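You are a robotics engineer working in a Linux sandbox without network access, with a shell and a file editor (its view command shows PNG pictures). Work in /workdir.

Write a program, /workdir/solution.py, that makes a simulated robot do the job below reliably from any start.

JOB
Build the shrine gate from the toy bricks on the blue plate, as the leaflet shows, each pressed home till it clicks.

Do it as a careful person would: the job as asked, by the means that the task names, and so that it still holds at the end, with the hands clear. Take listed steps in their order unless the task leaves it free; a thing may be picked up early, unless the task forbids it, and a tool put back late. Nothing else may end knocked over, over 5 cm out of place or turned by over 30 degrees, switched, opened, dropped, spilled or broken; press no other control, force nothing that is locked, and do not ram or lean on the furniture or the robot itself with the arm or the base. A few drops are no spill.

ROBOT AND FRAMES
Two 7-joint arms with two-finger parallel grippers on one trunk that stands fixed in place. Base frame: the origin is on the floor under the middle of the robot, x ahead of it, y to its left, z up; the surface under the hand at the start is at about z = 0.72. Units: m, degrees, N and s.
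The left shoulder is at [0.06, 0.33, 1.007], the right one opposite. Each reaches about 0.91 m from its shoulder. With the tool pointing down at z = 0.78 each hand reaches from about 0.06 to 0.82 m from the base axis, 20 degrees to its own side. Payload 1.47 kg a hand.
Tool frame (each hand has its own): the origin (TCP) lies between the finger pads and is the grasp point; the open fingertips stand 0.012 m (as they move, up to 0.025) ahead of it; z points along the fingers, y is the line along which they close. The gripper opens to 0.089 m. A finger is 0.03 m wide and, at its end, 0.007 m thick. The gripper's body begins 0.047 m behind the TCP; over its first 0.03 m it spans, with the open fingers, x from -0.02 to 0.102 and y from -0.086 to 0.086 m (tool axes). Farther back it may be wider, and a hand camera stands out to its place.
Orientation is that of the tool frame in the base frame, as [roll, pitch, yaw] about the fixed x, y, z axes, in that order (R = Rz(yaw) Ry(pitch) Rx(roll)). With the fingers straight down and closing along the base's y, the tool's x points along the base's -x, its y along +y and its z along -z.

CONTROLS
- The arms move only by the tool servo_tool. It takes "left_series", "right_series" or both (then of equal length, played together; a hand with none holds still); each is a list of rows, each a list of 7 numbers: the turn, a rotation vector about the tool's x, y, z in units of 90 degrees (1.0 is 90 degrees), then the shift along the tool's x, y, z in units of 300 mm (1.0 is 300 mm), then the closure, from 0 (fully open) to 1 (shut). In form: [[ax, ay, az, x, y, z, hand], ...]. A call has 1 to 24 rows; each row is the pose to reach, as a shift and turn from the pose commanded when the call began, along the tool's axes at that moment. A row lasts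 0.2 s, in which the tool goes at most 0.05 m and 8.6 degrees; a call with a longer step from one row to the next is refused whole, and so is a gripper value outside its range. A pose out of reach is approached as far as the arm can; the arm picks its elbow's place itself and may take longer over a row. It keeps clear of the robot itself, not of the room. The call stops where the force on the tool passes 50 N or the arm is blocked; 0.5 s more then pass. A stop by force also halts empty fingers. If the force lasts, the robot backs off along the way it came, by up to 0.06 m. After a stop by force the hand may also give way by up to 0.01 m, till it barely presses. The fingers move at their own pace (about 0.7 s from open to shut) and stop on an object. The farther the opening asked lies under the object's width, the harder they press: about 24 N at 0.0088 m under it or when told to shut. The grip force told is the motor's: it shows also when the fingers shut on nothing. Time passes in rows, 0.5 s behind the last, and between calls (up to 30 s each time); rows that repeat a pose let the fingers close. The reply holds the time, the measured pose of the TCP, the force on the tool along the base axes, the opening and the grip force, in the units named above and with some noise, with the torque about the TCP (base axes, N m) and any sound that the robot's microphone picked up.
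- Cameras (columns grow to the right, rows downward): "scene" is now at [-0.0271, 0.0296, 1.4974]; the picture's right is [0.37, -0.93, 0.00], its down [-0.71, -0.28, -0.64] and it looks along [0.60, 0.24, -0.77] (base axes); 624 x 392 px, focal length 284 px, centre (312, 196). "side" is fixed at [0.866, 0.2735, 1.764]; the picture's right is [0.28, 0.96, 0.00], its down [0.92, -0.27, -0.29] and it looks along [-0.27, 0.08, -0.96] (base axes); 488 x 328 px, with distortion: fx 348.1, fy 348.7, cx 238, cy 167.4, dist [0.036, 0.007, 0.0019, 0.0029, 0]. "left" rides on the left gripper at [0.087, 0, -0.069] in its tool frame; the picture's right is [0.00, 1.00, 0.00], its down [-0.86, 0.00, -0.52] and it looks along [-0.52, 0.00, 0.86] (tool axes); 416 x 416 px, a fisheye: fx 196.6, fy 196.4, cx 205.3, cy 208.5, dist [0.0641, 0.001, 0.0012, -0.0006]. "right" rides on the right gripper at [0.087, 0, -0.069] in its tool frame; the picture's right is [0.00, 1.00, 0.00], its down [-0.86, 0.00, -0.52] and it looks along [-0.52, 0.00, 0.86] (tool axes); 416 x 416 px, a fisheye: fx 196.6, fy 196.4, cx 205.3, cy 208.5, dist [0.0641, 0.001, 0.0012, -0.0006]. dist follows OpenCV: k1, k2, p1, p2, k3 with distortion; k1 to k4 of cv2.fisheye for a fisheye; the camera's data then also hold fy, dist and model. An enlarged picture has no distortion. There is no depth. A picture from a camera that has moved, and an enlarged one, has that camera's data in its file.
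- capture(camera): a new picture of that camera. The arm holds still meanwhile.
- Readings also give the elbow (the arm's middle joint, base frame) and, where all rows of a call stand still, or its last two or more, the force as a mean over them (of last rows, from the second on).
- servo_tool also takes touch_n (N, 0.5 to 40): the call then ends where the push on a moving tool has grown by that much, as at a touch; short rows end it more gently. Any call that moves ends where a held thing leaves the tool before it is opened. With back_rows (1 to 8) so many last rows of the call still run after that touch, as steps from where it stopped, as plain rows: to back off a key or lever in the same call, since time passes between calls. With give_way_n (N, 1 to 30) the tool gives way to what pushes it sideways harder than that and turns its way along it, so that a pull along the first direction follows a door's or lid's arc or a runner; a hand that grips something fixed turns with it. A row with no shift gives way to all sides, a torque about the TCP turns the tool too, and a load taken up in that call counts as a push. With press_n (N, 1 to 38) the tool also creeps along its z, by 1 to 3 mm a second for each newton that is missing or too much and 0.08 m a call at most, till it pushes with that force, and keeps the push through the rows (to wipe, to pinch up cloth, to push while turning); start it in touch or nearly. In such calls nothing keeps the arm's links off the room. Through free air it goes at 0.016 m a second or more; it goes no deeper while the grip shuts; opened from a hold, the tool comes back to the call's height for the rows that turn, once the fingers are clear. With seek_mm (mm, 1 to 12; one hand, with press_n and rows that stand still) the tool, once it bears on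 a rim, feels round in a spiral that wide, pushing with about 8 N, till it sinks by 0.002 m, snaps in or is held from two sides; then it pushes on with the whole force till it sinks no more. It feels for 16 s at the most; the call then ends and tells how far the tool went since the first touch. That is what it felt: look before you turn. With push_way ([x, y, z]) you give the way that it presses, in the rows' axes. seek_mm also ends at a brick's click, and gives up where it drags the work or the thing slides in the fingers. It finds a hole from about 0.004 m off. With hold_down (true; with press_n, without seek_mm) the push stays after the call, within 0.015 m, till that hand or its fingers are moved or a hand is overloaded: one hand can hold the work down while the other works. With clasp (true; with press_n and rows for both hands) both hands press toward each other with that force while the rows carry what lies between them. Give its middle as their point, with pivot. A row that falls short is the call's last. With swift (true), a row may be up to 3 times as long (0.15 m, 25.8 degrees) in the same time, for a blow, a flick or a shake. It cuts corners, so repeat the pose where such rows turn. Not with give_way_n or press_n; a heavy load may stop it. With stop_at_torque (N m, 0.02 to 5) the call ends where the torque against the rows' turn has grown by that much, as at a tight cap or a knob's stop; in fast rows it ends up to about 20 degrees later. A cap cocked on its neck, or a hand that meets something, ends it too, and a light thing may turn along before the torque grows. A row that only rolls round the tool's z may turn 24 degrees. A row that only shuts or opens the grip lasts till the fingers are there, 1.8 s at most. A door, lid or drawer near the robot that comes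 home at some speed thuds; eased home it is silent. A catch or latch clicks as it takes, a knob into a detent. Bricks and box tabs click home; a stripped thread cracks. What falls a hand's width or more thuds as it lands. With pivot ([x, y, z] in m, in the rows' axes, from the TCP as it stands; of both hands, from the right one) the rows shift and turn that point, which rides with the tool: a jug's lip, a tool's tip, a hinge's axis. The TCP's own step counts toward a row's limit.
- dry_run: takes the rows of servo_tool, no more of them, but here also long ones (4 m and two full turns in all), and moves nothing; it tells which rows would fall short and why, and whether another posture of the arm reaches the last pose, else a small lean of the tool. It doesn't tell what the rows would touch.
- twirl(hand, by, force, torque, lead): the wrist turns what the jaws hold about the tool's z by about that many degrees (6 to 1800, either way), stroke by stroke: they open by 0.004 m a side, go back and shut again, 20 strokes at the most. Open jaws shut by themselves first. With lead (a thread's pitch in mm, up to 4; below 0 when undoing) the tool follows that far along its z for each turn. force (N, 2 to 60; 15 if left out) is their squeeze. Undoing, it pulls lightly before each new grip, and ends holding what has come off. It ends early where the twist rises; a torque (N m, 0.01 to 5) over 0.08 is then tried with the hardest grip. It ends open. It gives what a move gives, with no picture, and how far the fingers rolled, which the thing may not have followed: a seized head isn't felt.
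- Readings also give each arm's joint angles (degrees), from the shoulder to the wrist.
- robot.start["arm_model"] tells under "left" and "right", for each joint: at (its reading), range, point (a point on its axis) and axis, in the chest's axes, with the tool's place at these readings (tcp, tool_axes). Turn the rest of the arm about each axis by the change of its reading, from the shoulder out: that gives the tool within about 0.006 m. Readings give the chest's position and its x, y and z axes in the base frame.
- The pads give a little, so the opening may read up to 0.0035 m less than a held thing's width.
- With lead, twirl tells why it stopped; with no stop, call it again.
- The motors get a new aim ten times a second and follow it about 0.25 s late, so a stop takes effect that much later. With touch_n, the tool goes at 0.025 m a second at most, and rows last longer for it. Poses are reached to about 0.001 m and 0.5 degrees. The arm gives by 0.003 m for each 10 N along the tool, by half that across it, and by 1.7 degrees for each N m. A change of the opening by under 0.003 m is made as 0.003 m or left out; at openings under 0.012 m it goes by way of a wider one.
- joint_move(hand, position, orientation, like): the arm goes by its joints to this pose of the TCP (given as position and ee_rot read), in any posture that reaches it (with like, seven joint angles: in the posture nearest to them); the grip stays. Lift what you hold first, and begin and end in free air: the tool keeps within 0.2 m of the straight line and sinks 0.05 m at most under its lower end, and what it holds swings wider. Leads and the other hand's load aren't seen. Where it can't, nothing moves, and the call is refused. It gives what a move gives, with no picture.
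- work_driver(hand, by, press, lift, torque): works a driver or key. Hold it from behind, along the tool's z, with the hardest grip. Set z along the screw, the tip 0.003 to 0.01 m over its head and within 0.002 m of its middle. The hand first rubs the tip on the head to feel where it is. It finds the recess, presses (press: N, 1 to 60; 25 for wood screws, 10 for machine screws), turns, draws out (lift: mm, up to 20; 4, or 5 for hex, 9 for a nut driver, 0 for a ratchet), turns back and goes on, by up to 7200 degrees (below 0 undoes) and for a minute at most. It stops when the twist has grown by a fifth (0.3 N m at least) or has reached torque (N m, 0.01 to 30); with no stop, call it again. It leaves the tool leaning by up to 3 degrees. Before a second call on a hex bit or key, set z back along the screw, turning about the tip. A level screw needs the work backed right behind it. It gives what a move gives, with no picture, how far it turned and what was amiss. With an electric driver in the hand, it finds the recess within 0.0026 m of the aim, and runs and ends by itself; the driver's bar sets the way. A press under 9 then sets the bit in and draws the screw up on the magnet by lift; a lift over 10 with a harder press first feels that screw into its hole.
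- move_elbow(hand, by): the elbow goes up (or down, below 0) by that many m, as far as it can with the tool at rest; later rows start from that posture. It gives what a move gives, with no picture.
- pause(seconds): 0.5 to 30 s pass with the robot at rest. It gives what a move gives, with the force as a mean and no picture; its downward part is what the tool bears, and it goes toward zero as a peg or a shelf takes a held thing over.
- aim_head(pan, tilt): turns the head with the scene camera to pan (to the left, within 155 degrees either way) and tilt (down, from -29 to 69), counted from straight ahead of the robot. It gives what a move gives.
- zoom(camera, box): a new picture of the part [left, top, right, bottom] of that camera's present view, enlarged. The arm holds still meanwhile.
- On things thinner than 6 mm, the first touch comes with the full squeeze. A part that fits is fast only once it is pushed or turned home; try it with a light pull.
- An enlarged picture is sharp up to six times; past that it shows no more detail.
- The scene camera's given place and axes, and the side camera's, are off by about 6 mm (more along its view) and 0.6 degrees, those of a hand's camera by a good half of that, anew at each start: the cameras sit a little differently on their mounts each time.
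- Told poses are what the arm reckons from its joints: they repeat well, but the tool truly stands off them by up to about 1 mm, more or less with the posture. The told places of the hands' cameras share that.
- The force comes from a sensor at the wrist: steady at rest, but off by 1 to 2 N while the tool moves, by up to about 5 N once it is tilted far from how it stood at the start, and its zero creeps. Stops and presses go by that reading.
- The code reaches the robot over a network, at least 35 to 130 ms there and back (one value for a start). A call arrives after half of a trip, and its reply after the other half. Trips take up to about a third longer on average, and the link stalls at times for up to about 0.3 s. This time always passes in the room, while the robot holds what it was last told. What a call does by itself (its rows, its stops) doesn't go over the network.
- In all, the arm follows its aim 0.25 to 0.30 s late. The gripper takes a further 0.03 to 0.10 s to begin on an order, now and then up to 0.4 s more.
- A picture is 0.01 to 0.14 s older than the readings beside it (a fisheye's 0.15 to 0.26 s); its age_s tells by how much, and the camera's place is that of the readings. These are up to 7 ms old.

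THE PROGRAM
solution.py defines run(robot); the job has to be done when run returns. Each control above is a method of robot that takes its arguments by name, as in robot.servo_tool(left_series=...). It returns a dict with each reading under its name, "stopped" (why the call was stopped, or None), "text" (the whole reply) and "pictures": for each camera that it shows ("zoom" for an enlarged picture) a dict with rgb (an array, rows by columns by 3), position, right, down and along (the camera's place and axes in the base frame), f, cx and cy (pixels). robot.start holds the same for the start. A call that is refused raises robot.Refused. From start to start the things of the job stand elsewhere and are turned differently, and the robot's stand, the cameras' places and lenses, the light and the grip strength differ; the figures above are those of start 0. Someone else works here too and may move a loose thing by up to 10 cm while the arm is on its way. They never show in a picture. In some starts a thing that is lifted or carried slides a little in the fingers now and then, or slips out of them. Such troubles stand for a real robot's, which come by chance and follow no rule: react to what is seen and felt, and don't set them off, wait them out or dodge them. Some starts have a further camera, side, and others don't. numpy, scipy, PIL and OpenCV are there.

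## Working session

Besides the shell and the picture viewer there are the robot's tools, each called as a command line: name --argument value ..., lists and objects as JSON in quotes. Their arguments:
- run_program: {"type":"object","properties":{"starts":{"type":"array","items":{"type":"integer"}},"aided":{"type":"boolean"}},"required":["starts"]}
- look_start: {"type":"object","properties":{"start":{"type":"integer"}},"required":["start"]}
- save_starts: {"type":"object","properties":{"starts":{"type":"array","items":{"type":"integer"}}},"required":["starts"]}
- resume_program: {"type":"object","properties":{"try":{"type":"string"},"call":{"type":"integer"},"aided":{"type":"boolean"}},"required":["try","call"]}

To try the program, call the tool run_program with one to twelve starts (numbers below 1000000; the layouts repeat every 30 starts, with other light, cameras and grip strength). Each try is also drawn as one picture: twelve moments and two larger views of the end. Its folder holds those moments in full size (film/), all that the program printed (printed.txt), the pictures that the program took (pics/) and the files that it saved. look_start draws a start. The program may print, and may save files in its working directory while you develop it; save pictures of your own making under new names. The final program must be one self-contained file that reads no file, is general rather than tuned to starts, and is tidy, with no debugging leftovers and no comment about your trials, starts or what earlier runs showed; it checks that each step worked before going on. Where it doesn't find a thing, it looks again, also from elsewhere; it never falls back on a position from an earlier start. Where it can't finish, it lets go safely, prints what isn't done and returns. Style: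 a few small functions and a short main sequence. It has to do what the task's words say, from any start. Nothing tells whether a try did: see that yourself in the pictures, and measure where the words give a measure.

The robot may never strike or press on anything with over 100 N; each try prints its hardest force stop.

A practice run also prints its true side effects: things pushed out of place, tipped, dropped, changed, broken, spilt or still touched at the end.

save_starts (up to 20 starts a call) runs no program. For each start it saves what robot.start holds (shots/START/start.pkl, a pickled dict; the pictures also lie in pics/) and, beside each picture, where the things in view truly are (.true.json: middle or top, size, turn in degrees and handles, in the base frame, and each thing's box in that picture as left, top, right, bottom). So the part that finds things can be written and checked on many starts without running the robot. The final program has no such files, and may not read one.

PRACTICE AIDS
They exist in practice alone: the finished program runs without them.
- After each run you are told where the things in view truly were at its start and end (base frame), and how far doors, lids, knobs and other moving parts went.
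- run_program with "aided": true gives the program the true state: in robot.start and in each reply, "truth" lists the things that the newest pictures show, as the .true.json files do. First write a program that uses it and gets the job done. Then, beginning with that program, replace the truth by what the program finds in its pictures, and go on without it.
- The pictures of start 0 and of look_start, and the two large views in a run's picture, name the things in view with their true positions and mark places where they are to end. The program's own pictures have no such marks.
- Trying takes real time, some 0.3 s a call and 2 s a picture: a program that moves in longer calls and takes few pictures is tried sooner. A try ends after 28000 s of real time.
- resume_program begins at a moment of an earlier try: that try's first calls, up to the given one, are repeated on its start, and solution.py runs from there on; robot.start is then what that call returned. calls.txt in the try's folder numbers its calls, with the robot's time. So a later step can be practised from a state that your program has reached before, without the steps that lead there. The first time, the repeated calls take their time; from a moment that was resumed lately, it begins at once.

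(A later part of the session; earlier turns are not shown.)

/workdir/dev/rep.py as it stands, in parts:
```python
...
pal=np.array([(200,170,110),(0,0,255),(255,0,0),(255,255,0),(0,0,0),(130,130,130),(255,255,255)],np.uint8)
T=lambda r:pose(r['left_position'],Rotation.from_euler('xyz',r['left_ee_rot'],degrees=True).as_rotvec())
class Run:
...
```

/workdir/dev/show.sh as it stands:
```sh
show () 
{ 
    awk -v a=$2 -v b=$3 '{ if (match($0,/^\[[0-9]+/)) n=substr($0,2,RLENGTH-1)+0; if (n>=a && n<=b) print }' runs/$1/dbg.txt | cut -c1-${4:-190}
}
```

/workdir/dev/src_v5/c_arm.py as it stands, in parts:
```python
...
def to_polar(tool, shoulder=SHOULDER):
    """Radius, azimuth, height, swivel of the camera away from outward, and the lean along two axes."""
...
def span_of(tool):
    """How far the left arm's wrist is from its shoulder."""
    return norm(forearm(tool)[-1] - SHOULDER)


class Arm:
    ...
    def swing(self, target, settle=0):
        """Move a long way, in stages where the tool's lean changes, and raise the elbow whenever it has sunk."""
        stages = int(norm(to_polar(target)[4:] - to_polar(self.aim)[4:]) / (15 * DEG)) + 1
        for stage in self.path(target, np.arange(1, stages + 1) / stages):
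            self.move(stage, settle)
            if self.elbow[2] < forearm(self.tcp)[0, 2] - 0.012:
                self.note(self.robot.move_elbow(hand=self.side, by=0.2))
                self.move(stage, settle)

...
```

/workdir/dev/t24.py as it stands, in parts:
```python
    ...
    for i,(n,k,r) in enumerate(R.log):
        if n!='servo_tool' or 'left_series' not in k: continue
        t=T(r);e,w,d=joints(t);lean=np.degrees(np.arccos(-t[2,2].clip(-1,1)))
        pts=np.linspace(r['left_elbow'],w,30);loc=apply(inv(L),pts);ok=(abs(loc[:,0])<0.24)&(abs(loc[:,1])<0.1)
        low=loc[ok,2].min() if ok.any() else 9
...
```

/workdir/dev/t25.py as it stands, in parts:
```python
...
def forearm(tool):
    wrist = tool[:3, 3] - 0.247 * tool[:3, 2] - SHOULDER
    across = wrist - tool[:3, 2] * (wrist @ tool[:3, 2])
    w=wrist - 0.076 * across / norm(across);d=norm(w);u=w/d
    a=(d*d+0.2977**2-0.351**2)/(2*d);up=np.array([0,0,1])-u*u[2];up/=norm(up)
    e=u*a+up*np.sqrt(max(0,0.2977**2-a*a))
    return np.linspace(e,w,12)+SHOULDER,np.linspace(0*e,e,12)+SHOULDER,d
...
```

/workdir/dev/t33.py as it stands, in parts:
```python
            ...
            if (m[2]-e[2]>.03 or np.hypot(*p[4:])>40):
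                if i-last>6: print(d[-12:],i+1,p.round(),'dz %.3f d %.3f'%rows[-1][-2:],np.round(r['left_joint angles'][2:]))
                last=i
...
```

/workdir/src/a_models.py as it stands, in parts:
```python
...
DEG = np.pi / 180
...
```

run_program --starts '[135,165,121,125,133,136,137,138,139,140,141,142]' --aided true

```text
start 135: the program ran to its end; ended at 1623 s after 736 calls; force stops 0; side effects: none; picture: runs/035_start135/film.png
truly, at the start (base frame, m): blue base plate middle [0.625, 0.356, 0.725], turned 83.0 degrees; grey two-by-two brick middle [0.619, 0.565, 0.732], turned -108.0 degrees; grey two-by-two brick middle [0.492, 0.139, 0.732], turned -75.0 degrees; red two-by-two brick middle [0.729, 0.624, 0.732], turned -118.0 degrees; red two-by-two brick middle [0.534, 0.311, 0.732], turned -72.0 degrees; red two-by-two brick middle [0.501, 0.226, 0.732], turned -120.0 degrees; red two-by-eight building plate middle [0.563, 0.034, 0.725], turned -91.0 degrees; yellow two-by-two brick middle [0.556, 0.581, 0.732], turned -108.0 degrees; red two-by-two brick middle [0.702, 0.433, 0.732], turned -109.0 degrees; red two-by-two brick middle [0.682, 0.519, 0.732], turned 126.0 degrees; red two-by-eight brick middle [0.814, 0.113, 0.732], turned 83.0 degrees; black two-by-four brick middle [0.673, 0.204, 0.732], turned -97.0 degrees; black two-by-three sloped brick middle [0.717, 0.099, 0.732], turned -58.0 degrees; black two-by-three sloped brick middle [0.749, 0.508, 0.732], turned 61.0 degrees; leaflet middle [0.37, 0.546, 0.866], turned 158.0 degrees; toy box middle [0.29, -0.062, 0.809], turned 90.0 degrees
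truly, at the end (base frame, m): blue base plate middle [0.621, 0.354, 0.725], turned 85.0 degrees; grey two-by-two brick middle [0.624, 0.386, 0.738], turned 175.0 degrees; grey two-by-two brick middle [0.618, 0.322, 0.738], turned -5.0 degrees; red two-by-two brick middle [0.624, 0.386, 0.777], turned 175.0 degrees; red two-by-two brick middle [0.618, 0.322, 0.802], turned 85.0 degrees; red two-by-two brick middle [0.624, 0.386, 0.757], turned -5.0 degrees; red two-by-two brick middle [0.624, 0.386, 0.802], turned -5.0 degrees; red two-by-eight building plate middle [0.621, 0.354, 0.789], turned -95.0 degrees; yellow two-by-two brick middle [0.621, 0.354, 0.802], turned 175.0 degrees; red two-by-two brick middle [0.618, 0.322, 0.757], turned 175.0 degrees; red two-by-two brick middle [0.618, 0.322, 0.777], turned 175.0 degrees; red two-by-eight brick middle [0.621, 0.354, 0.821], turned 85.0 degrees; black two-by-four brick middle [0.621, 0.354, 0.841], turned -95.0 degrees; black two-by-three sloped brick middle [0.616, 0.298, 0.841], turned -95.0 degrees; black two-by-three sloped brick middle [0.626, 0.41, 0.841], turned 85.0 degrees; leaflet middle [0.384, 0.547, 0.853], turned 158.0 degrees
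fallen 30 red2x8plate(0.562,0.035,89) 57
fallen 39 grey2x2brick(0.618,0.565,72) 61
  recover at 39 step 0
fallen 59 red2x2brick(0.533,0.311,18) 47
fallen 69 red2x2brick(0.500,0.226,60) 43
fallen 79 yellow2x2brick(0.560,0.595,z0.736,up[-0.92  0.02 -0.4 ]) 41
fallen 89 black2x4brick(0.672,0.204,83) 54
fallen 99 grey2x2brick(0.618,0.565,72) 57
fallen 109 grey2x2brick(0.566,0.553,z0.743,up[-0.46 -0.78 -0.43]) 40
carry 119 [358. 493. 733.  -3.  -3.  68.] -> [280. 600. 720.   0.   0.   0.]
fallen 165 black2x4brick(0.672,0.204,83) 54
Setback: the red 2x2 brick is not where it was seen.
  recover at 273 step 3
fallen 292 red2x8plate(0.562,0.035,89) 54
Setback: the left arm did not get where it should (stopped in row 7 (left hand): the held thing left the tool;
  recover at 489 step 10
fallen 508 red2x8brick(0.648,0.082,89) 57
fallen 517 black2x4brick(0.672,0.204,83) 56
Setback: the left arm did not get where it should (stopped in row 4 (left hand): the held thing left the tool;
  recover at 527 step 10
tamp 10 581 True clicks False True
Setback: the black 2x3 slope did not meet the studs of its seat.
  recover at 653 step 13
The shrine gate is built.
carry 708 [281. 601. 722.  -1.   0.   0.] -> [358. 493. 720.   0.   0.  68.]

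start 165: the program ran to its end; ended at 1249 s after 639 calls; force stops 0; side effects: none; picture: runs/035_start165/film.png
truly, at the start (base frame, m): blue base plate middle [0.625, 0.357, 0.725], turned 83.0 degrees; grey two-by-two brick middle [0.618, 0.565, 0.732], turned -108.0 degrees; grey two-by-two brick middle [0.492, 0.139, 0.732], turned -75.0 degrees; red two-by-two brick middle [0.729, 0.624, 0.732], turned -118.0 degrees; red two-by-two brick middle [0.534, 0.311, 0.732], turned -72.0 degrees; red two-by-two brick middle [0.501, 0.226, 0.732], turned -120.0 degrees; red two-by-eight building plate middle [0.563, 0.035, 0.725], turned -91.0 degrees; yellow two-by-two brick middle [0.555, 0.581, 0.732], turned -108.0 degrees; red two-by-two brick middle [0.702, 0.433, 0.732], turned -109.0 degrees; red two-by-two brick middle [0.681, 0.519, 0.732], turned 126.0 degrees; red two-by-eight brick middle [0.814, 0.114, 0.732], turned 83.0 degrees; black two-by-four brick middle [0.673, 0.204, 0.732], turned -97.0 degrees; black two-by-three sloped brick middle [0.717, 0.099, 0.732], turned -58.0 degrees; black two-by-three sloped brick middle [0.748, 0.509, 0.732], turned 61.0 degrees; leaflet middle [0.37, 0.546, 0.866], turned 158.0 degrees; toy box middle [0.29, -0.062, 0.809], turned 90.0 degrees
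truly, at the end (base frame, m): blue base plate middle [0.623, 0.357, 0.725], turned 83.0 degrees; grey two-by-two brick middle [0.626, 0.388, 0.738], turned 173.0 degrees; grey two-by-two brick middle [0.619, 0.325, 0.738], turned -7.0 degrees; red two-by-two brick middle [0.619, 0.325, 0.802], turned 83.0 degrees; red two-by-two brick middle [0.626, 0.388, 0.757], turned -7.0 degrees; red two-by-two brick middle [0.626, 0.388, 0.802], turned -7.0 degrees; red two-by-eight building plate middle [0.623, 0.357, 0.789], turned -97.0 degrees; yellow two-by-two brick middle [0.623, 0.357, 0.802], turned -97.0 degrees; red two-by-two brick middle [0.619, 0.325, 0.757], turned 173.0 degrees; red two-by-two brick middle [0.619, 0.325, 0.777], turned 173.0 degrees; red two-by-eight brick middle [0.623, 0.357, 0.821], turned 83.0 degrees; black two-by-four brick middle [0.623, 0.357, 0.841], turned -97.0 degrees; black two-by-three sloped brick middle [0.616, 0.301, 0.841], turned -97.0 degrees; black two-by-three sloped brick middle [0.629, 0.412, 0.841], turned 83.0 degrees; leaflet middle [0.38, 0.546, 0.853], turned 158.0 degrees
fallen 32 yellow2x2brick(0.556,0.581,73) 48
fallen 41 grey2x2brick(0.618,0.565,72) 72
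  recover at 41 step 0
fallen 61 yellow2x2brick(0.556,0.581,73) 47
fallen 71 grey2x2brick(0.618,0.565,72) 67
carry 81 [358. 493. 733.  -3.  -3.  68.] -> [280. 600. 720.   0.   0.   0.]
Setback: the red 2x2 brick is not where it was seen.
  recover at 120 step 0
Setback: the left arm did not get where it should (stopped in row 8 (left hand): the held thing left the tool;
  recover at 322 step 6
tamp 10 517 True clicks False True
The shrine gate is built.
carry 612 [276. 601. 724.   0.   0.  -0.] -> [358. 493. 720.   0.   0.  68.]

start 121: the program ran to its end; ended at 813 s after 486 calls; force stops 0; side effects: none; picture: runs/035_start121/film.png
truly, at the start (base frame, m): blue base plate middle [0.691, 0.347, 0.725], turned 75.0 degrees; grey two-by-two brick middle [0.629, 0.567, 0.732], turned -98.0 degrees; grey two-by-two brick middle [0.715, 0.034, 0.732], turned -55.0 degrees; red two-by-two brick middle [0.557, 0.438, 0.732], turned -65.0 degrees; red two-by-two brick middle [0.645, 0.689, 0.732], turned -111.0 degrees; red two-by-two brick middle [0.576, 0.291, 0.732], turned -67.0 degrees; red two-by-two brick middle [0.498, 0.208, 0.732], turned -91.0 degrees; red two-by-eight building plate middle [0.481, 0.092, 0.725], turned -81.0 degrees; yellow two-by-two brick middle [0.533, 0.525, 0.732], turned -93.0 degrees; red two-by-two brick middle [0.784, 0.461, 0.732], turned -89.0 degrees; red two-by-two brick middle [0.714, 0.494, 0.732], turned 80.0 degrees; red two-by-eight brick middle [0.701, 0.146, 0.732], turned 97.0 degrees; black two-by-four brick middle [0.63, 0.189, 0.732], turned -74.0 degrees; black two-by-three sloped brick middle [0.591, 0.087, 0.732], turned -94.0 degrees; black two-by-three sloped brick middle [0.739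, 0.566, 0.732], turned 73.0 degrees; leaflet middle [0.35, 0.468, 0.853], turned 106.0 degrees
truly, at the end (base frame, m): blue base plate middle [0.689, 0.345, 0.725], turned 76.0 degrees; grey two-by-two brick middle [0.697, 0.376, 0.738], turned 166.0 degrees; grey two-by-two brick middle [0.681, 0.314, 0.738], turned -104.0 degrees; red two-by-two brick middle [0.697, 0.376, 0.777], turned -14.0 degrees; red two-by-two brick middle [0.681, 0.314, 0.777], turned -104.0 degrees; red two-by-two brick middle [0.697, 0.376, 0.757], turned -14.0 degrees; red two-by-two brick middle [0.697, 0.376, 0.802], turned 76.0 degrees; red two-by-eight building plate middle [0.689, 0.345, 0.789], turned -104.0 degrees; yellow two-by-two brick middle [0.689, 0.345, 0.802], turned 166.0 degrees; red two-by-two brick middle [0.681, 0.314, 0.802], turned 166.0 degrees; red two-by-two brick middle [0.681, 0.314, 0.757], turned -14.0 degrees; red two-by-eight brick middle [0.689, 0.345, 0.821], turned 76.0 degrees; black two-by-four brick middle [0.689, 0.345, 0.841], turned -104.0 degrees; black two-by-three sloped brick middle [0.676, 0.29, 0.841], turned -104.0 degrees; black two-by-three sloped brick middle [0.703, 0.399, 0.841], turned 76.0 degrees; toy mallet middle [0.25, -0.264, 0.859], turned 90.0 degrees
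Setback: the left arm did not get where it should (stopped in row 3 (left hand): the held thing left the tool;
  recover at 252 step 7
Setback: the yellow 2x2 brick is not where it was seen.
  recover at 267 step 7
tamp 10 403 True clicks False True
The shrine gate is built.

start 125: the program ran to its end; ended at 754 s after 449 calls; force stops 0; side effects: none; picture: runs/035_start125/film.png
truly, at the start (base frame, m): blue base plate middle [0.648, 0.341, 0.725], turned 82.0 degrees; grey two-by-two brick middle [0.736, 0.489, 0.732], turned -118.0 degrees; grey two-by-two brick middle [0.606, 0.082, 0.732], turned -64.0 degrees; red two-by-two brick middle [0.493, 0.339, 0.732], turned -68.0 degrees; red two-by-two brick middle [0.562, 0.652, 0.732], turned -72.0 degrees; red two-by-two brick middle [0.567, 0.335, 0.732], turned -124.0 degrees; red two-by-two brick middle [0.581, 0.181, 0.732], turned -77.0 degrees; red two-by-eight building plate middle [0.477, 0.06, 0.725], turned -98.0 degrees; yellow two-by-two brick middle [0.485, 0.397, 0.732], turned -98.0 degrees; red two-by-two brick middle [0.797, 0.46, 0.732], turned -118.0 degrees; red two-by-two brick middle [0.55, 0.508, 0.732], turned 97.0 degrees; red two-by-eight brick middle [0.748, 0.103, 0.732], turned 114.0 degrees; black two-by-four brick middle [0.509, 0.267, 0.732], turned -97.0 degrees; black two-by-three sloped brick middle [0.655, 0.166, 0.732], turned -55.0 degrees; black two-by-three sloped brick middle [0.708, 0.566, 0.732], turned 98.0 degrees; leaflet middle [0.303, 0.437, 0.853], turned 94.0 degrees
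truly, at the end (base frame, m): blue base plate middle [0.642, 0.34, 0.725], turned 82.0 degrees; grey two-by-two brick middle [0.647, 0.372, 0.738], turned 172.0 degrees; grey two-by-two brick middle [0.638, 0.309, 0.738], turned -98.0 degrees; red two-by-two brick middle [0.647, 0.372, 0.777], turned -98.0 degrees; red two-by-two brick middle [0.638, 0.309, 0.802], turned 172.0 degrees; red two-by-two brick middle [0.647, 0.372, 0.757], turned 172.0 degrees; red two-by-two brick middle [0.638, 0.309, 0.757], turned -8.0 degrees; red two-by-eight building plate middle [0.642, 0.34, 0.789], turned -98.0 degrees; yellow two-by-two brick middle [0.642, 0.34, 0.802], turned 172.0 degrees; red two-by-two brick middle [0.647, 0.372, 0.802], turned -8.0 degrees; red two-by-two brick middle [0.638, 0.309, 0.777], turned -8.0 degrees; red two-by-eight brick middle [0.642, 0.34, 0.821], turned -98.0 degrees; black two-by-four brick middle [0.642, 0.34, 0.841], turned -98.0 degrees; black two-by-three sloped brick middle [0.65, 0.396, 0.841], turned 82.0 degrees; black two-by-three sloped brick middle [0.634, 0.285, 0.841], turned -98.0 degrees; toy mallet middle [0.25, -0.264, 0.859], turned 90.0 degrees
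fallen 31 red2x8plate(0.476,0.061,82) 56
tamp 10 362 True clicks False True
The shrine gate is built.

start 133: the program ran to its end; ended at 439 s after 228 calls; force stops 0; side effects: none; picture: runs/035_start133/film.png
truly, at the start (base frame, m): blue base plate middle [0.672, 0.382, 0.725], turned 99.0 degrees; grey two-by-two brick middle [0.546, 0.57, 0.732], turned -71.0 degrees; grey two-by-two brick middle [0.53, 0.043, 0.732], turned -108.0 degrees; red two-by-two brick middle [0.513, 0.418, 0.732], turned -88.0 degrees; red two-by-two brick middle [0.668, 0.667, 0.732], turned -85.0 degrees; red two-by-two brick middle [0.647, 0.249, 0.732], turned -122.0 degrees; red two-by-two brick middle [0.523, 0.172, 0.732], turned -119.0 degrees; red two-by-eight building plate middle [0.421, 0.203, 0.725], turned -92.0 degrees; yellow two-by-two brick middle [0.631, 0.556, 0.732], turned -88.0 degrees; red two-by-two brick middle [0.751, 0.424, 0.732], turned -98.0 degrees; red two-by-two brick middle [0.714, 0.544, 0.732], turned 92.0 degrees; red two-by-eight brick middle [0.688, 0.09, 0.732], turned 111.0 degrees; black two-by-four brick middle [0.531, 0.279, 0.732], turned -96.0 degrees; black two-by-three sloped brick middle [0.72, 0.222, 0.732], turned -123.0 degrees; black two-by-three sloped brick middle [0.783, 0.592, 0.732], turned 63.0 degrees; letter block middle [0.32, -0.01, 0.741], turned 165.0 degrees
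truly, at the end (base frame, m): blue base plate middle [0.671, 0.382, 0.725], turned 99.0 degrees; grey two-by-two brick middle [0.666, 0.413, 0.738], turned -171.0 degrees; grey two-by-two brick middle [0.677, 0.35, 0.738], turned 9.0 degrees; red two-by-two brick middle [0.513, 0.418, 0.732], turned -88.0 degrees; red two-by-two brick middle [0.668, 0.667, 0.732], turned -85.0 degrees; red two-by-two brick middle [0.557, -0.132, 0.732], turned 109.0 degrees; red two-by-two brick middle [0.523, 0.172, 0.732], turned -119.0 degrees; red two-by-eight building plate middle [0.615, 0.013, 0.725], turned -90.0 degrees; yellow two-by-two brick middle [0.631, 0.556, 0.732], turned -88.0 degrees; red two-by-two brick middle [0.666, 0.413, 0.757], turned -171.0 degrees; red two-by-two brick middle [0.714, 0.544, 0.732], turned 92.0 degrees; red two-by-eight brick middle [0.688, 0.09, 0.732], turned 111.0 degrees; black two-by-four brick middle [0.531, 0.279, 0.732], turned -96.0 degrees; black two-by-three sloped brick middle [0.72, 0.222, 0.732], turned -123.0 degrees; black two-by-three sloped brick middle [0.587, 0.68, 0.732], turned 63.0 degrees
Setback: the left arm did not get where it should (stopped in row 8 (left hand): the held thing left the tool;
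  recover at 132 step 3
fallen 151 red2x2brick(0.672,0.290,z0.741,up[ 0.89 -0.45 -0.  ]) 70
Setback: the left arm did not get where it should (it fell short).
  recover at 199 step 3
Setback: the left arm did not get where it should (it fell short).
  recover at 200 step 3
Setback: the left arm did not get where it should (it fell short).
  recover at 206 step 3
Setback: the left arm did not get where it should (it fell short).
  recover at 207 step 3
Setback: the left arm did not get where it should (it fell short).
  recover at 213 step 3
Setback: the left arm did not get where it should (it fell short).
  recover at 214 step 3
Setback: the left arm did not get where it should (it fell short).
  recover at 220 step 3
Setback: the left arm did not get where it should (it fell short).
  recover at 221 step 3
Setback: the left arm did not get where it should (it fell short).
Not done (gave up after 10 tries). Still to be built in: red 2x2 brick, red 2x2 brick, red 2x2 brick, red 2x8

start 136: the program ran to its end; ended at 890 s after 533 calls; force stops 0; side effects: none; picture: runs/035_start136/film.png
truly, at the start (base frame, m): blue base plate middle [0.642, 0.39, 0.725], turned 83.0 degrees; grey two-by-two brick middle [0.684, 0.586, 0.732], turned -94.0 degrees; grey two-by-two brick middle [0.719, -0.005, 0.732], turned -62.0 degrees; red two-by-two brick middle [0.48, 0.388, 0.732], turned -87.0 degrees; red two-by-two brick middle [0.661, 0.679, 0.732], turned -108.0 degrees; red two-by-two brick middle [0.56, 0.297, 0.732], turned -85.0 degrees; red two-by-two brick middle [0.5, 0.271, 0.732], turned -81.0 degrees; red two-by-eight building plate middle [0.535, 0.032, 0.725], turned -83.0 degrees; yellow two-by-two brick middle [0.553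, 0.554, 0.732], turned -99.0 degrees; red two-by-two brick middle [0.76, 0.39, 0.732], turned -54.0 degrees; red two-by-two brick middle [0.508, 0.478, 0.732], turned 119.0 degrees; red two-by-eight brick middle [0.767, 0.199, 0.732], turned 83.0 degrees; black two-by-four brick middle [0.63, 0.221, 0.732], turned -56.0 degrees; black two-by-three sloped brick middle [0.697, 0.063, 0.732], turned -110.0 degrees; black two-by-three sloped brick middle [0.77, 0.456, 0.732], turned 92.0 degrees; leaflet middle [0.331, 0.495, 0.853], turned 87.0 degrees
truly, at the end (base frame, m): blue base plate middle [0.635, 0.39, 0.725], turned 84.0 degrees; grey two-by-two brick middle [0.639, 0.421, 0.738], turned 174.0 degrees; grey two-by-two brick middle [0.632, 0.358, 0.738], turned -96.0 degrees; red two-by-two brick middle [0.632, 0.358, 0.802], turned -96.0 degrees; red two-by-two brick middle [0.632, 0.358, 0.776], turned -96.0 degrees; red two-by-two brick middle [0.639, 0.421, 0.757], turned -6.0 degrees; red two-by-two brick middle [0.638, 0.421, 0.777], turned -6.0 degrees; red two-by-eight building plate middle [0.635, 0.39, 0.789], turned -96.0 degrees; yellow two-by-two brick middle [0.635, 0.39, 0.802], turned 174.0 degrees; red two-by-two brick middle [0.632, 0.358, 0.757], turned -6.0 degrees; red two-by-two brick middle [0.638, 0.421, 0.802], turned 174.0 degrees; red two-by-eight brick middle [0.635, 0.39, 0.821], turned 84.0 degrees; black two-by-four brick middle [0.635, 0.39, 0.841], turned -96.0 degrees; black two-by-three sloped brick middle [0.629, 0.334, 0.841], turned -96.0 degrees; black two-by-three sloped brick middle [0.641, 0.445, 0.841], turned 84.0 degrees; toy mallet middle [0.25, -0.264, 0.859], turned 90.0 degrees
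Setback: the left arm did not get where it should (stopped in row 3 (left hand): the held thing left the tool;
  recover at 250 step 7
miss 8 315
Setback: the left arm did not get where it should (stopped in row 7 (left hand): the held thing left the tool;
  recover at 336 step 9
tamp 10 449 True clicks False True
The shrine gate is built.

start 137: the program ran to its end; ended at 849 s after 485 calls; force stops 0; side effects: none; picture: runs/035_start137/film.png
truly, at the start (base frame, m): blue base plate middle [0.634, 0.365, 0.725], turned 89.0 degrees; grey two-by-two brick middle [0.723, 0.564, 0.732], turned -100.0 degrees; grey two-by-two brick middle [0.694, 0.133, 0.732], turned -86.0 degrees; red two-by-two brick middle [0.55, 0.415, 0.732], turned -81.0 degrees; red two-by-two brick middle [0.618, 0.574, 0.732], turned -87.0 degrees; red two-by-two brick middle [0.552, 0.354, 0.732], turned -77.0 degrees; red two-by-two brick middle [0.485, 0.253, 0.732], turned -112.0 degrees; red two-by-eight building plate middle [0.52, 0.082, 0.725], turned -87.0 degrees; yellow two-by-two brick middle [0.555, 0.503, 0.732], turned -91.0 degrees; red two-by-two brick middle [0.79, 0.42, 0.732], turned -89.0 degrees; red two-by-two brick middle [0.707, 0.39, 0.732], turned 61.0 degrees; red two-by-eight brick middle [0.794, 0.143, 0.732], turned 71.0 degrees; black two-by-four brick middle [0.637, 0.221, 0.732], turned -78.0 degrees; black two-by-three sloped brick middle [0.704, 0.208, 0.732], turned -89.0 degrees; black two-by-three sloped brick middle [0.806, 0.487, 0.732], turned 103.0 degrees; leaflet middle [0.41, 0.568, 0.853], turned 91.0 degrees
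truly, at the end (base frame, m): blue base plate middle [0.634, 0.366, 0.725], turned 89.0 degrees; grey two-by-two brick middle [0.633, 0.334, 0.738], turned 179.0 degrees; grey two-by-two brick middle [0.635, 0.398, 0.738], turned -1.0 degrees; red two-by-two brick middle [0.633, 0.334, 0.802], turned 89.0 degrees; red two-by-two brick middle [0.635, 0.398, 0.777], turned 179.0 degrees; red two-by-two brick middle [0.633, 0.334, 0.777], turned -1.0 degrees; red two-by-two brick middle [0.633, 0.334, 0.757], turned 179.0 degrees; red two-by-eight building plate middle [0.634, 0.366, 0.789], turned -91.0 degrees; yellow two-by-two brick middle [0.634, 0.366, 0.802], turned 179.0 degrees; red two-by-two brick middle [0.634, 0.398, 0.802], turned -1.0 degrees; red two-by-two brick middle [0.635, 0.398, 0.757], turned 179.0 degrees; red two-by-eight brick middle [0.634, 0.366, 0.821], turned 89.0 degrees; black two-by-four brick middle [0.634, 0.366, 0.841], turned -91.0 degrees; black two-by-three sloped brick middle [0.635, 0.422, 0.841], turned 89.0 degrees; black two-by-three sloped brick middle [0.633, 0.31, 0.841], turned -91.0 degrees; leaflet middle [0.41, 0.568, 0.853], turned 91.0 degrees
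tamp 10 388 True clicks False True
miss 12 445
The shrine gate is built.

start 138: the program ran to its end; ended at 856 s after 488 calls; force stops 0; side effects: none; picture: runs/035_start138/film.png
truly, at the start (base frame, m): blue base plate middle [0.634, 0.348, 0.725], turned 88.0 degrees; grey two-by-two brick middle [0.673, 0.574, 0.732], turned -119.0 degrees; grey two-by-two brick middle [0.576, 0.033, 0.732], turned -112.0 degrees; red two-by-two brick middle [0.565, 0.408, 0.732], turned -96.0 degrees; red two-by-two brick middle [0.57, 0.644, 0.732], turned -49.0 degrees; red two-by-two brick middle [0.548, 0.294, 0.732], turned -73.0 degrees; red two-by-two brick middle [0.5, 0.21, 0.732], turned -94.0 degrees; red two-by-eight building plate middle [0.482, 0.096, 0.725], turned -124.0 degrees; yellow two-by-two brick middle [0.539, 0.477, 0.732], turned -60.0 degrees; red two-by-two brick middle [0.746, 0.443, 0.732], turned -87.0 degrees; red two-by-two brick middle [0.631, 0.492, 0.732], turned 97.0 degrees; red two-by-eight brick middle [0.751, 0.045, 0.732], turned 61.0 degrees; black two-by-four brick middle [0.621, 0.19, 0.732], turned -65.0 degrees; black two-by-three sloped brick middle [0.591, 0.11, 0.732], turned -72.0 degrees; black two-by-three sloped brick middle [0.796, 0.505, 0.732], turned 108.0 degrees; leaflet middle [0.334, 0.46, 0.853], turned 84.0 degrees
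truly, at the end (base frame, m): blue base plate middle [0.633, 0.348, 0.725], turned 88.0 degrees; grey two-by-two brick middle [0.634, 0.38, 0.738], turned -92.0 degrees; grey two-by-two brick middle [0.632, 0.316, 0.738], turned -2.0 degrees; red two-by-two brick middle [0.634, 0.38, 0.802], turned -2.0 degrees; red two-by-two brick middle [0.632, 0.316, 0.802], turned 178.0 degrees; red two-by-two brick middle [0.634, 0.38, 0.757], turned -2.0 degrees; red two-by-two brick middle [0.632, 0.316, 0.777], turned -2.0 degrees; red two-by-eight building plate middle [0.633, 0.348, 0.789], turned -92.0 degrees; yellow two-by-two brick middle [0.633, 0.348, 0.802], turned -2.0 degrees; red two-by-two brick middle [0.634, 0.38, 0.777], turned -2.0 degrees; red two-by-two brick middle [0.632, 0.316, 0.757], turned -2.0 degrees; red two-by-eight brick middle [0.633, 0.348, 0.821], turned 88.0 degrees; black two-by-four brick middle [0.633, 0.348, 0.841], turned -92.0 degrees; black two-by-three sloped brick middle [0.635, 0.404, 0.841], turned 88.0 degrees; black two-by-three sloped brick middle [0.631, 0.292, 0.841], turned -92.0 degrees; leaflet middle [0.334, 0.46, 0.853], turned 84.0 degrees
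Setback: the left arm did not get where it should (stopped in row 6 (left hand): the held thing left the tool;
  recover at 118 step 2
fallen 137 red2x8brick(0.595,-0.057,24) 67
tamp 10 393 True clicks False True
tamp 13 487 True clicks False True
The shrine gate is built.

start 139: the program ran to its end; ended at 816 s after 492 calls; force stops 0; side effects: none; picture: runs/035_start139/film.png
truly, at the start (base frame, m): blue base plate middle [0.64, 0.325, 0.725], turned 92.0 degrees; grey two-by-two brick middle [0.65, 0.568, 0.732], turned -70.0 degrees; grey two-by-two brick middle [0.661, -0.013, 0.732], turned -128.0 degrees; red two-by-two brick middle [0.554, 0.409, 0.732], turned -91.0 degrees; red two-by-two brick middle [0.55, 0.618, 0.732], turned -68.0 degrees; red two-by-two brick middle [0.551, 0.36, 0.732], turned -97.0 degrees; red two-by-two brick middle [0.502, 0.197, 0.732], turned -99.0 degrees; red two-by-eight building plate middle [0.456, 0.074, 0.725], turned -92.0 degrees; yellow two-by-two brick middle [0.565, 0.476, 0.732], turned -92.0 degrees; red two-by-two brick middle [0.734, 0.413, 0.732], turned -122.0 degrees; red two-by-two brick middle [0.636, 0.494, 0.732], turned 71.0 degrees; red two-by-eight brick middle [0.752, 0.142, 0.732], turned 53.0 degrees; black two-by-four brick middle [0.554, 0.273, 0.732], turned -93.0 degrees; black two-by-three sloped brick middle [0.585, 0.093, 0.732], turned -63.0 degrees; black two-by-three sloped brick middle [0.741, 0.587, 0.732], turned 98.0 degrees; leaflet middle [0.359, 0.517, 0.853], turned 74.0 degrees
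truly, at the end (base frame, m): blue base plate middle [0.638, 0.325, 0.725], turned 93.0 degrees; grey two-by-two brick middle [0.636, 0.357, 0.738], turned -177.0 degrees; grey two-by-two brick middle [0.639, 0.293, 0.738], turned -177.0 degrees; red two-by-two brick middle [0.636, 0.357, 0.777], turned -177.0 degrees; red two-by-two brick middle [0.639, 0.293, 0.802], turned -177.0 degrees; red two-by-two brick middle [0.639, 0.293, 0.757], turned -87.0 degrees; red two-by-two brick middle [0.636, 0.357, 0.802], turned 3.0 degrees; red two-by-eight building plate middle [0.637, 0.325, 0.789], turned -87.0 degrees; yellow two-by-two brick middle [0.637, 0.325, 0.802], turned -177.0 degrees; red two-by-two brick middle [0.636, 0.357, 0.757], turned -177.0 degrees; red two-by-two brick middle [0.639, 0.293, 0.776], turned 3.0 degrees; red two-by-eight brick middle [0.637, 0.325, 0.821], turned 93.0 degrees; black two-by-four brick middle [0.637, 0.325, 0.841], turned -87.0 degrees; black two-by-three sloped brick middle [0.635, 0.381, 0.841], turned 93.0 degrees; black two-by-three sloped brick middle [0.64, 0.269, 0.841], turned -87.0 degrees; leaflet middle [0.359, 0.517, 0.853], turned 74.0 degrees
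fallen 29 red2x2brick(0.554,0.409,-1) 66
fallen 38 red2x2brick(0.551,0.361,83) 68
tamp 3 163 True clicks False True
miss 10 351
tamp 10 378 True clicks False True
Setback: a finger met something on the way down.
  recover at 385 step 11
fallen 406 black2x4brick(0.554,0.274,87) 67
The shrine gate is built.

start 140: the program ran to its end; ended at 808 s after 483 calls; force stops 0; side effects: none; picture: runs/035_start140/film.png
truly, at the start (base frame, m): blue base plate middle [0.665, 0.349, 0.725], turned 75.0 degrees; grey two-by-two brick middle [0.691, 0.613, 0.732], turned -100.0 degrees; grey two-by-two brick middle [0.515, 0.006, 0.732], turned -57.0 degrees; red two-by-two brick middle [0.56, 0.436, 0.732], turned -67.0 degrees; red two-by-two brick middle [0.629, 0.631, 0.732], turned -75.0 degrees; red two-by-two brick middle [0.5, 0.364, 0.732], turned -119.0 degrees; red two-by-two brick middle [0.657, 0.225, 0.732], turned -107.0 degrees; red two-by-eight building plate middle [0.429, 0.198, 0.725], turned -82.0 degrees; yellow two-by-two brick middle [0.532, 0.543, 0.732], turned -84.0 degrees; red two-by-two brick middle [0.673, 0.477, 0.732], turned -100.0 degrees; red two-by-two brick middle [0.673, 0.542, 0.732], turned 119.0 degrees; red two-by-eight brick middle [0.695, 0.034, 0.732], turned 114.0 degrees; black two-by-four brick middle [0.509, 0.258, 0.732], turned -107.0 degrees; black two-by-three sloped brick middle [0.75, 0.184, 0.732], turned -66.0 degrees; black two-by-three sloped brick middle [0.811, 0.475, 0.732], turned 122.0 degrees; leaflet middle [0.327, 0.519, 0.853], turned 88.0 degrees
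truly, at the end (base frame, m): blue base plate middle [0.661, 0.347, 0.725], turned 76.0 degrees; grey two-by-two brick middle [0.669, 0.378, 0.738], turned 166.0 degrees; grey two-by-two brick middle [0.653, 0.316, 0.738], turned -104.0 degrees; red two-by-two brick middle [0.669, 0.378, 0.777], turned -14.0 degrees; red two-by-two brick middle [0.653, 0.316, 0.802], turned 166.0 degrees; red two-by-two brick middle [0.669, 0.378, 0.802], turned -14.0 degrees; red two-by-two brick middle [0.669, 0.378, 0.757], turned -14.0 degrees; red two-by-eight building plate middle [0.661, 0.347, 0.789], turned -104.0 degrees; yellow two-by-two brick middle [0.661, 0.347, 0.802], turned 166.0 degrees; red two-by-two brick middle [0.653, 0.316, 0.757], turned 166.0 degrees; red two-by-two brick middle [0.653, 0.316, 0.777], turned 166.0 degrees; red two-by-eight brick middle [0.661, 0.347, 0.821], turned 76.0 degrees; black two-by-four brick middle [0.661, 0.347, 0.841], turned -104.0 degrees; black two-by-three sloped brick middle [0.675, 0.402, 0.841], turned 76.0 degrees; black two-by-three sloped brick middle [0.647, 0.293, 0.841], turned -105.0 degrees; leaflet middle [0.327, 0.519, 0.853], turned 88.0 degrees
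fallen 31 grey2x2brick(0.516,0.006,33) 73
Setback: the left arm did not get where it should (stopped in row 8 (left hand): the held thing left the tool;
  recover at 91 step 1
tamp 10 388 True clicks False True
miss 13 472
The shrine gate is built.

start 141: the program ran to its end; ended at 789 s after 459 calls; force stops 0; side effects: none; picture: runs/035_start141/film.png
truly, at the start (base frame, m): blue base plate middle [0.696, 0.339, 0.725], turned 77.0 degrees; grey two-by-two brick middle [0.653, 0.561, 0.732], turned -76.0 degrees; grey two-by-two brick middle [0.738, -0.009, 0.732], turned -60.0 degrees; red two-by-two brick middle [0.603, 0.336, 0.732], turned -86.0 degrees; red two-by-two brick middle [0.582, 0.602, 0.732], turned -97.0 degrees; red two-by-two brick middle [0.612, 0.439, 0.732], turned -91.0 degrees; red two-by-two brick middle [0.601, 0.252, 0.732], turned -66.0 degrees; red two-by-eight building plate middle [0.553, 0.035, 0.725], turned -91.0 degrees; yellow two-by-two brick middle [0.497, 0.355, 0.732], turned -80.0 degrees; red two-by-two brick middle [0.689, 0.485, 0.732], turned -59.0 degrees; red two-by-two brick middle [0.553, 0.498, 0.732], turned 119.0 degrees; red two-by-eight brick middle [0.668, 0.116, 0.732], turned 88.0 degrees; black two-by-four brick middle [0.508, 0.286, 0.732], turned -63.0 degrees; black two-by-three sloped brick middle [0.609, 0.149, 0.732], turned -82.0 degrees; black two-by-three sloped brick middle [0.805, 0.475, 0.732], turned 83.0 degrees; leaflet middle [0.308, 0.4, 0.853], turned 88.0 degrees
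truly, at the end (base frame, m): blue base plate middle [0.694, 0.338, 0.725], turned 77.0 degrees; grey two-by-two brick middle [0.701, 0.369, 0.738], turned -13.0 degrees; grey two-by-two brick middle [0.687, 0.307, 0.738], turned 77.0 degrees; red two-by-two brick middle [0.701, 0.369, 0.757], turned -13.0 degrees; red two-by-two brick middle [0.687, 0.307, 0.802], turned 168.0 degrees; red two-by-two brick middle [0.687, 0.307, 0.757], turned 167.0 degrees; red two-by-two brick middle [0.701, 0.369, 0.776], turned -13.0 degrees; red two-by-eight building plate middle [0.694, 0.338, 0.789], turned -103.0 degrees; yellow two-by-two brick middle [0.694, 0.338, 0.802], turned -103.0 degrees; red two-by-two brick middle [0.687, 0.307, 0.777], turned -13.0 degrees; red two-by-two brick middle [0.701, 0.369, 0.802], turned 167.0 degrees; red two-by-eight brick middle [0.694, 0.338, 0.821], turned 77.0 degrees; black two-by-four brick middle [0.694, 0.338, 0.841], turned -103.0 degrees; black two-by-three sloped brick middle [0.706, 0.393, 0.84], turned 77.0 degrees; black two-by-three sloped brick middle [0.682, 0.283, 0.841], turned -102.0 degrees; toy mallet middle [0.25, -0.264, 0.859], turned 90.0 degrees
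Setback: the red 2x2 brick is not where it was seen.
  recover at 184 step 5
tamp 10 373 True clicks False True
The shrine gate is built.

start 142: the program ran to its end; ended at 774 s after 459 calls; force stops 0; side effects: none; picture: runs/035_start142/film.png
truly, at the start (base frame, m): blue base plate middle [0.676, 0.339, 0.725], turned 71.0 degrees; grey two-by-two brick middle [0.596, 0.578, 0.732], turned -94.0 degrees; grey two-by-two brick middle [0.695, 0.042, 0.732], turned -79.0 degrees; red two-by-two brick middle [0.555, 0.411, 0.732], turned -90.0 degrees; red two-by-two brick middle [0.582, 0.662, 0.732], turned -50.0 degrees; red two-by-two brick middle [0.576, 0.342, 0.732], turned -84.0 degrees; red two-by-two brick middle [0.645, 0.123, 0.732], turned -107.0 degrees; red two-by-eight building plate middle [0.481, 0.071, 0.725], turned -105.0 degrees; yellow two-by-two brick middle [0.544, 0.542, 0.732], turned -75.0 degrees; red two-by-two brick middle [0.736, 0.502, 0.732], turned -124.0 degrees; red two-by-two brick middle [0.649, 0.482, 0.732], turned 88.0 degrees; red two-by-eight brick middle [0.807, 0.135, 0.732], turned 104.0 degrees; black two-by-four brick middle [0.563, 0.264, 0.732], turned -88.0 degrees; black two-by-three sloped brick middle [0.679, 0.195, 0.732], turned -73.0 degrees; black two-by-three sloped brick middle [0.81, 0.47, 0.732], turned 51.0 degrees; leaflet middle [0.388, 0.395, 0.853], turned 92.0 degrees
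truly, at the end (base frame, m): blue base plate middle [0.67, 0.336, 0.725], turned 72.0 degrees; grey two-by-two brick middle [0.68, 0.366, 0.738], turned 162.0 degrees; grey two-by-two brick middle [0.66, 0.305, 0.738], turned -18.0 degrees; red two-by-two brick middle [0.66, 0.305, 0.757], turned -18.0 degrees; red two-by-two brick middle [0.66, 0.305, 0.802], turned 162.0 degrees; red two-by-two brick middle [0.68, 0.366, 0.757], turned -18.0 degrees; red two-by-two brick middle [0.68, 0.366, 0.802], turned -18.0 degrees; red two-by-eight building plate middle [0.67, 0.336, 0.789], turned -108.0 degrees; yellow two-by-two brick middle [0.67, 0.336, 0.802], turned -18.0 degrees; red two-by-two brick middle [0.66, 0.305, 0.777], turned -108.0 degrees; red two-by-two brick middle [0.68, 0.366, 0.777], turned 162.0 degrees; red two-by-eight brick middle [0.67, 0.336, 0.821], turned 72.0 degrees; black two-by-four brick middle [0.67, 0.336, 0.841], turned -108.0 degrees; black two-by-three sloped brick middle [0.687, 0.389, 0.841], turned 72.0 degrees; black two-by-three sloped brick middle [0.653, 0.282, 0.841], turned -108.0 degrees; leaflet middle [0.388, 0.395, 0.853], turned 92.0 degrees
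tamp 10 372 True clicks False True
The shrine gate is built.
```

```bash
cd /workdir; . dev/show.sh; show 035_start133 150 210 200; cat > dev/t38.py <<'E'
from rep import *
R=Run(sys.argv[1]);PU=[1e3,1/DEG,1e3,1/DEG,1/DEG,1/DEG]
for i in range(int(sys.argv[2]),int(sys.argv[3])):
    n,k,r=R.log[i-1]
    if 'left_position' in r and n in('servo_tool','move_elbow','joint_move'):
        t=r['text'].split('\n');x=[l[:130] for l in t if 'short' in l or 'reach' in l or 'limit' in l]
        print(i,n[:6],(to_polar(T(r))*PU).round(),'span %.3f'%span_of(T(r)),np.round(r['left_joint angles']),np.array(r['left_elbow']),'dz %.3f'%(forearm(T(r))[0,2]-r['left_elbow'][2]),x or '')
E
python3 dev/t38.py 035_start133 180 215
```

```text
[151 292s] trace_of red [0.68 0.29 0.74] [] cpu 2.0
fallen 151 red2x2brick(0.672,0.290,z0.741,up[ 0.89 -0.45 -0.  ]) 70
[151 292s] add_stray True 70 [] cpu 33.1
[151 292s] ==== STEP 3 red 2x2 brick
[151 292s] PICK red2x2brick(0.672,0.290,z0.741,up[ 0.89 -0.45 -0.  ]) polar [628.18  -4.33 763.29  18.99  25.11   8.78] open 0.042
[152 324s]      z=1.0711  F [0.4, 0.4, -0.2] w 0.0416  
[160 336s]     4 z=0.7634  F [0.2, 0.5, -0.3] w 0.0416  
[161 338s]      z=0.7636  F [0.2, 0.4, -0.2] w 0.0319  
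[162 339s] pick w 0.0319 [76, 'P77'] cpu 0.5
[178 368s]     3.5 z=0.7483  F [0.3, 1.6, 3.2] w 0.0319  
[179 369s]      z=0.7463  F [0.5, 0.8, 0.3] w 0.042  
[180 370s] put_down [ 555.37 -127.09] polar [621.88 -39.98 770.   -32.08 -33.08 -52.67] [] cpu 0.3
[196 392s]      z=1.0698  F [0.1, 0.3, 0.2] w 0.0887  
Setback: the left arm did not get where it should (it fell short).
  recover at 199 step 3
Setback: the left arm did not get where it should (it fell short).
  recover at 200 step 3
Setback: the left arm did not get where it should (it fell short).
  recover at 206 step 3
Setback: the left arm did not get where it should (it fell short).
  recover at 207 step 3
Setback: the left arm did not get where it should (it fell short).
  recover at 213 step 3
Setback: the left arm did not get where it should (it fell short).
  recover at 214 step 3
Setback: the left arm did not get where it should (it fell short).
  recover at 220 step 3
Setback: the left arm did not get where it should (it fell short).
  recover at 221 step 3
Setback: the left arm did not get where it should (it fell short).
Not done (gave up after 10 tries). Still to be built in: red 2x2 brick, red 2x2 brick, red 2x2 brick, red 2x8 plate, yellow 2x2 brick, red 2x2 brick, red 2x2 brick, red 2x8 brick, black 2x4 brick, bla
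180 servo_ [622. -40. 770. -32. -33. -53.] span 0.418 [ 17.  56.   4. 107. -62. -51.  15.] [0.32 0.25 1.13] dz 0.063 
181 servo_ [622. -40. 783. -32. -33. -53.] span 0.414 [ 16.  54.   4. 108. -63. -50.  16.] [0.32 0.25 1.14] dz 0.061 
182 move_e [622. -40. 783. -32. -33. -53.] span 0.414 [ 16.  54.   4. 108. -63. -50.  16.] [0.32 0.25 1.14] dz 0.061 ['left hand out of reach, approached as far as the arm can: row 1']
183 servo_ [622. -40. 783. -32. -33. -53.] span 0.414 [ 16.  54.   4. 108. -63. -50.  16.] [0.32 0.25 1.14] dz 0.061 
184 servo_ [597. -38. 852. -24. -25. -43.] span 0.384 [ 16.  35.   2. 112. -86. -35.  52.] [0.26 0.27 1.22] dz 0.036 
185 move_e [597. -38. 851. -24. -25. -42.] span 0.385 [ 16.  35.   2. 112. -86. -35.  52.] [0.26 0.27 1.22] dz 0.037 ['left hand out of reach, approached as far as the arm can: row 1']
186 servo_ [597. -38. 851. -24. -25. -42.] span 0.385 [ 16.  35.   2. 112. -86. -35.  52.] [0.26 0.27 1.22] dz 0.037 
187 servo_ [571. -36. 920. -16. -17. -32.] span 0.387 [  35.   26.  -18.   98. -127.  -40.  113.] [0.21 0.24 1.25] dz 0.041 
188 move_e [571. -35. 920. -16. -17. -32.] span 0.387 [  35.   26.  -18.   98. -128.  -40.  113.] [0.21 0.24 1.25] dz 0.042 ['left hand out of reach, approached as far as the arm can: row 1']
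189 servo_ [571. -35. 920. -16. -17. -32.] span 0.387 [  35.   26.  -18.   98. -128.  -40.  113.] [0.21 0.24 1.25] dz 0.042 
190 servo_ [545. -33. 995.  -8.  -8. -22.] span 0.426 [  50.   28.  -34.   79. -148.  -60.  148.] [0.2  0.22 1.25] dz 0.056 
191 move_e [545. -33. 995.  -8.  -8. -22.] span 0.426 [  50.   28.  -34.   79. -148.  -59.  148.] [0.2  0.22 1.25] dz 0.056 ['left hand out of reach, approached as far as the arm can: row 1']
192 servo_ [545. -33. 995.  -8.  -8. -22.] span 0.426 [  50.   28.  -34.   79. -148.  -59.  148.] [0.2  0.22 1.25] dz 0.056 
193 servo_ [ 520.  -31. 1069.    0.    0.  -12.] span 0.489 [  49.   38.  -42.   52. -153.  -86.  166.] [0.23 0.19 1.21] dz 0.088 
194 move_e [ 520.  -31. 1070.   -0.    0.  -12.] span 0.489 [  39.   35.  -18.   51. -168.  -84.  174.] [0.23 0.21 1.22] dz 0.084 ['left hand out of reach, approached as far as the arm can: row 1']
195 servo_ [ 520.  -31. 1070.   -0.    0.  -12.] span 0.489 [  39.   35.  -18.   51. -168.  -84.  174.] [0.23 0.21 1.22] dz 0.084 
196 servo_ [ 520.  -31. 1070.   -0.    0.  -12.] span 0.489 [  39.   35.  -18.   51. -168.  -84.  174.] [0.23 0.21 1.22] dz 0.084 
199 servo_ [ 568.   -7. 1025.   -0.    0.  -13.] span 0.502 [  15.   56.  -48.   26. -138.  -92.  169.] [0.33 0.3  1.14] dz 0.152 ['left hand out of reach, approached as far as the arm can: row 11 (row 11: joint 6 at its end (1 is at the shoulder); short by 0.03']
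200 servo_ [ 569.  -12. 1025.   -0.    1.  -13.] span 0.503 [  20.   58.  -50.   24. -136.  -93.  169.] [0.32 0.28 1.14] dz 0.154 ['left hand out of reach, approached as far as the arm can: row 3 (row 3: joint 6 at its end (1 is at the shoulder); short by 0.009 ']
201 servo_ [ 520.  -31. 1069.   -0.    0.  -12.] span 0.488 [  53.   40.  -52.   53. -146.  -86.  162.] [0.22 0.19 1.21] dz 0.091 
202 move_e [ 520.  -31. 1069.   -0.    0.  -12.] span 0.488 [  46.   37.  -35.   52. -158.  -84.  168.] [0.23 0.2  1.22] dz 0.086 ['left hand out of reach, approached as far as the arm can: row 1']
203 servo_ [ 520.  -31. 1069.   -0.    0.  -12.] span 0.488 [  47.   37.  -37.   52. -156.  -85.  168.] [0.23 0.2  1.22] dz 0.086 
206 servo_ [ 568.   -7. 1024.    0.   -0.  -12.] span 0.503 [  15.   58.  -50.   25. -136.  -93.  169.] [0.33 0.3  1.14] dz 0.155 ['left hand out of reach, approached as far as the arm can: row 11 (row 11: joint 6 at its end (1 is at the shoulder); short by 0.03']
207 servo_ [ 568.  -12. 1026.    0.   -0.  -13.] span 0.503 [  20.   58.  -53.   24. -132.  -94.  169.] [0.32 0.28 1.14] dz 0.156 ['left hand out of reach, approached as far as the arm can: row 3 (row 3: joint 6 at its end (1 is at the shoulder); short by 0.009 ']
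208 servo_ [ 520.  -31. 1070.    0.    0.  -12.] span 0.487 [  56.   43.  -62.   54. -138.  -88.  159.] [0.22 0.18 1.21] dz 0.096 
209 move_e [ 520.  -31. 1070.    0.    0.  -12.] span 0.487 [  56.   43.  -62.   54. -138.  -88.  159.] [0.22 0.18 1.21] dz 0.096 ['left hand out of reach, approached as far as the arm can: row 1']
210 servo_ [ 520.  -31. 1070.   -0.   -0.  -12.] span 0.488 [  56.   43.  -62.   54. -138.  -89.  159.] [0.22 0.18 1.21] dz 0.097 
213 servo_ [ 565.   -9. 1028.   -0.   -0.  -12.] span 0.504 [  19.   58.  -60.   26. -126.  -95.  167.] [0.32 0.29 1.14] dz 0.152 ['left hand out of reach, approached as far as the arm can: row 10 (row 10: joint 6 at its end (1 is at the shoulder); short by 0.02']
214 servo_ [ 567.  -13. 1029.    0.    0.  -13.] span 0.503 [  22.   59.  -60.   24. -126.  -95.  168.] [0.32 0.27 1.14] dz 0.154 ['left hand out of reach, approached as far as the arm can: row 3 (row 3: joint 6 at its end (1 is at the shoulder); short by 0.02 m']
```

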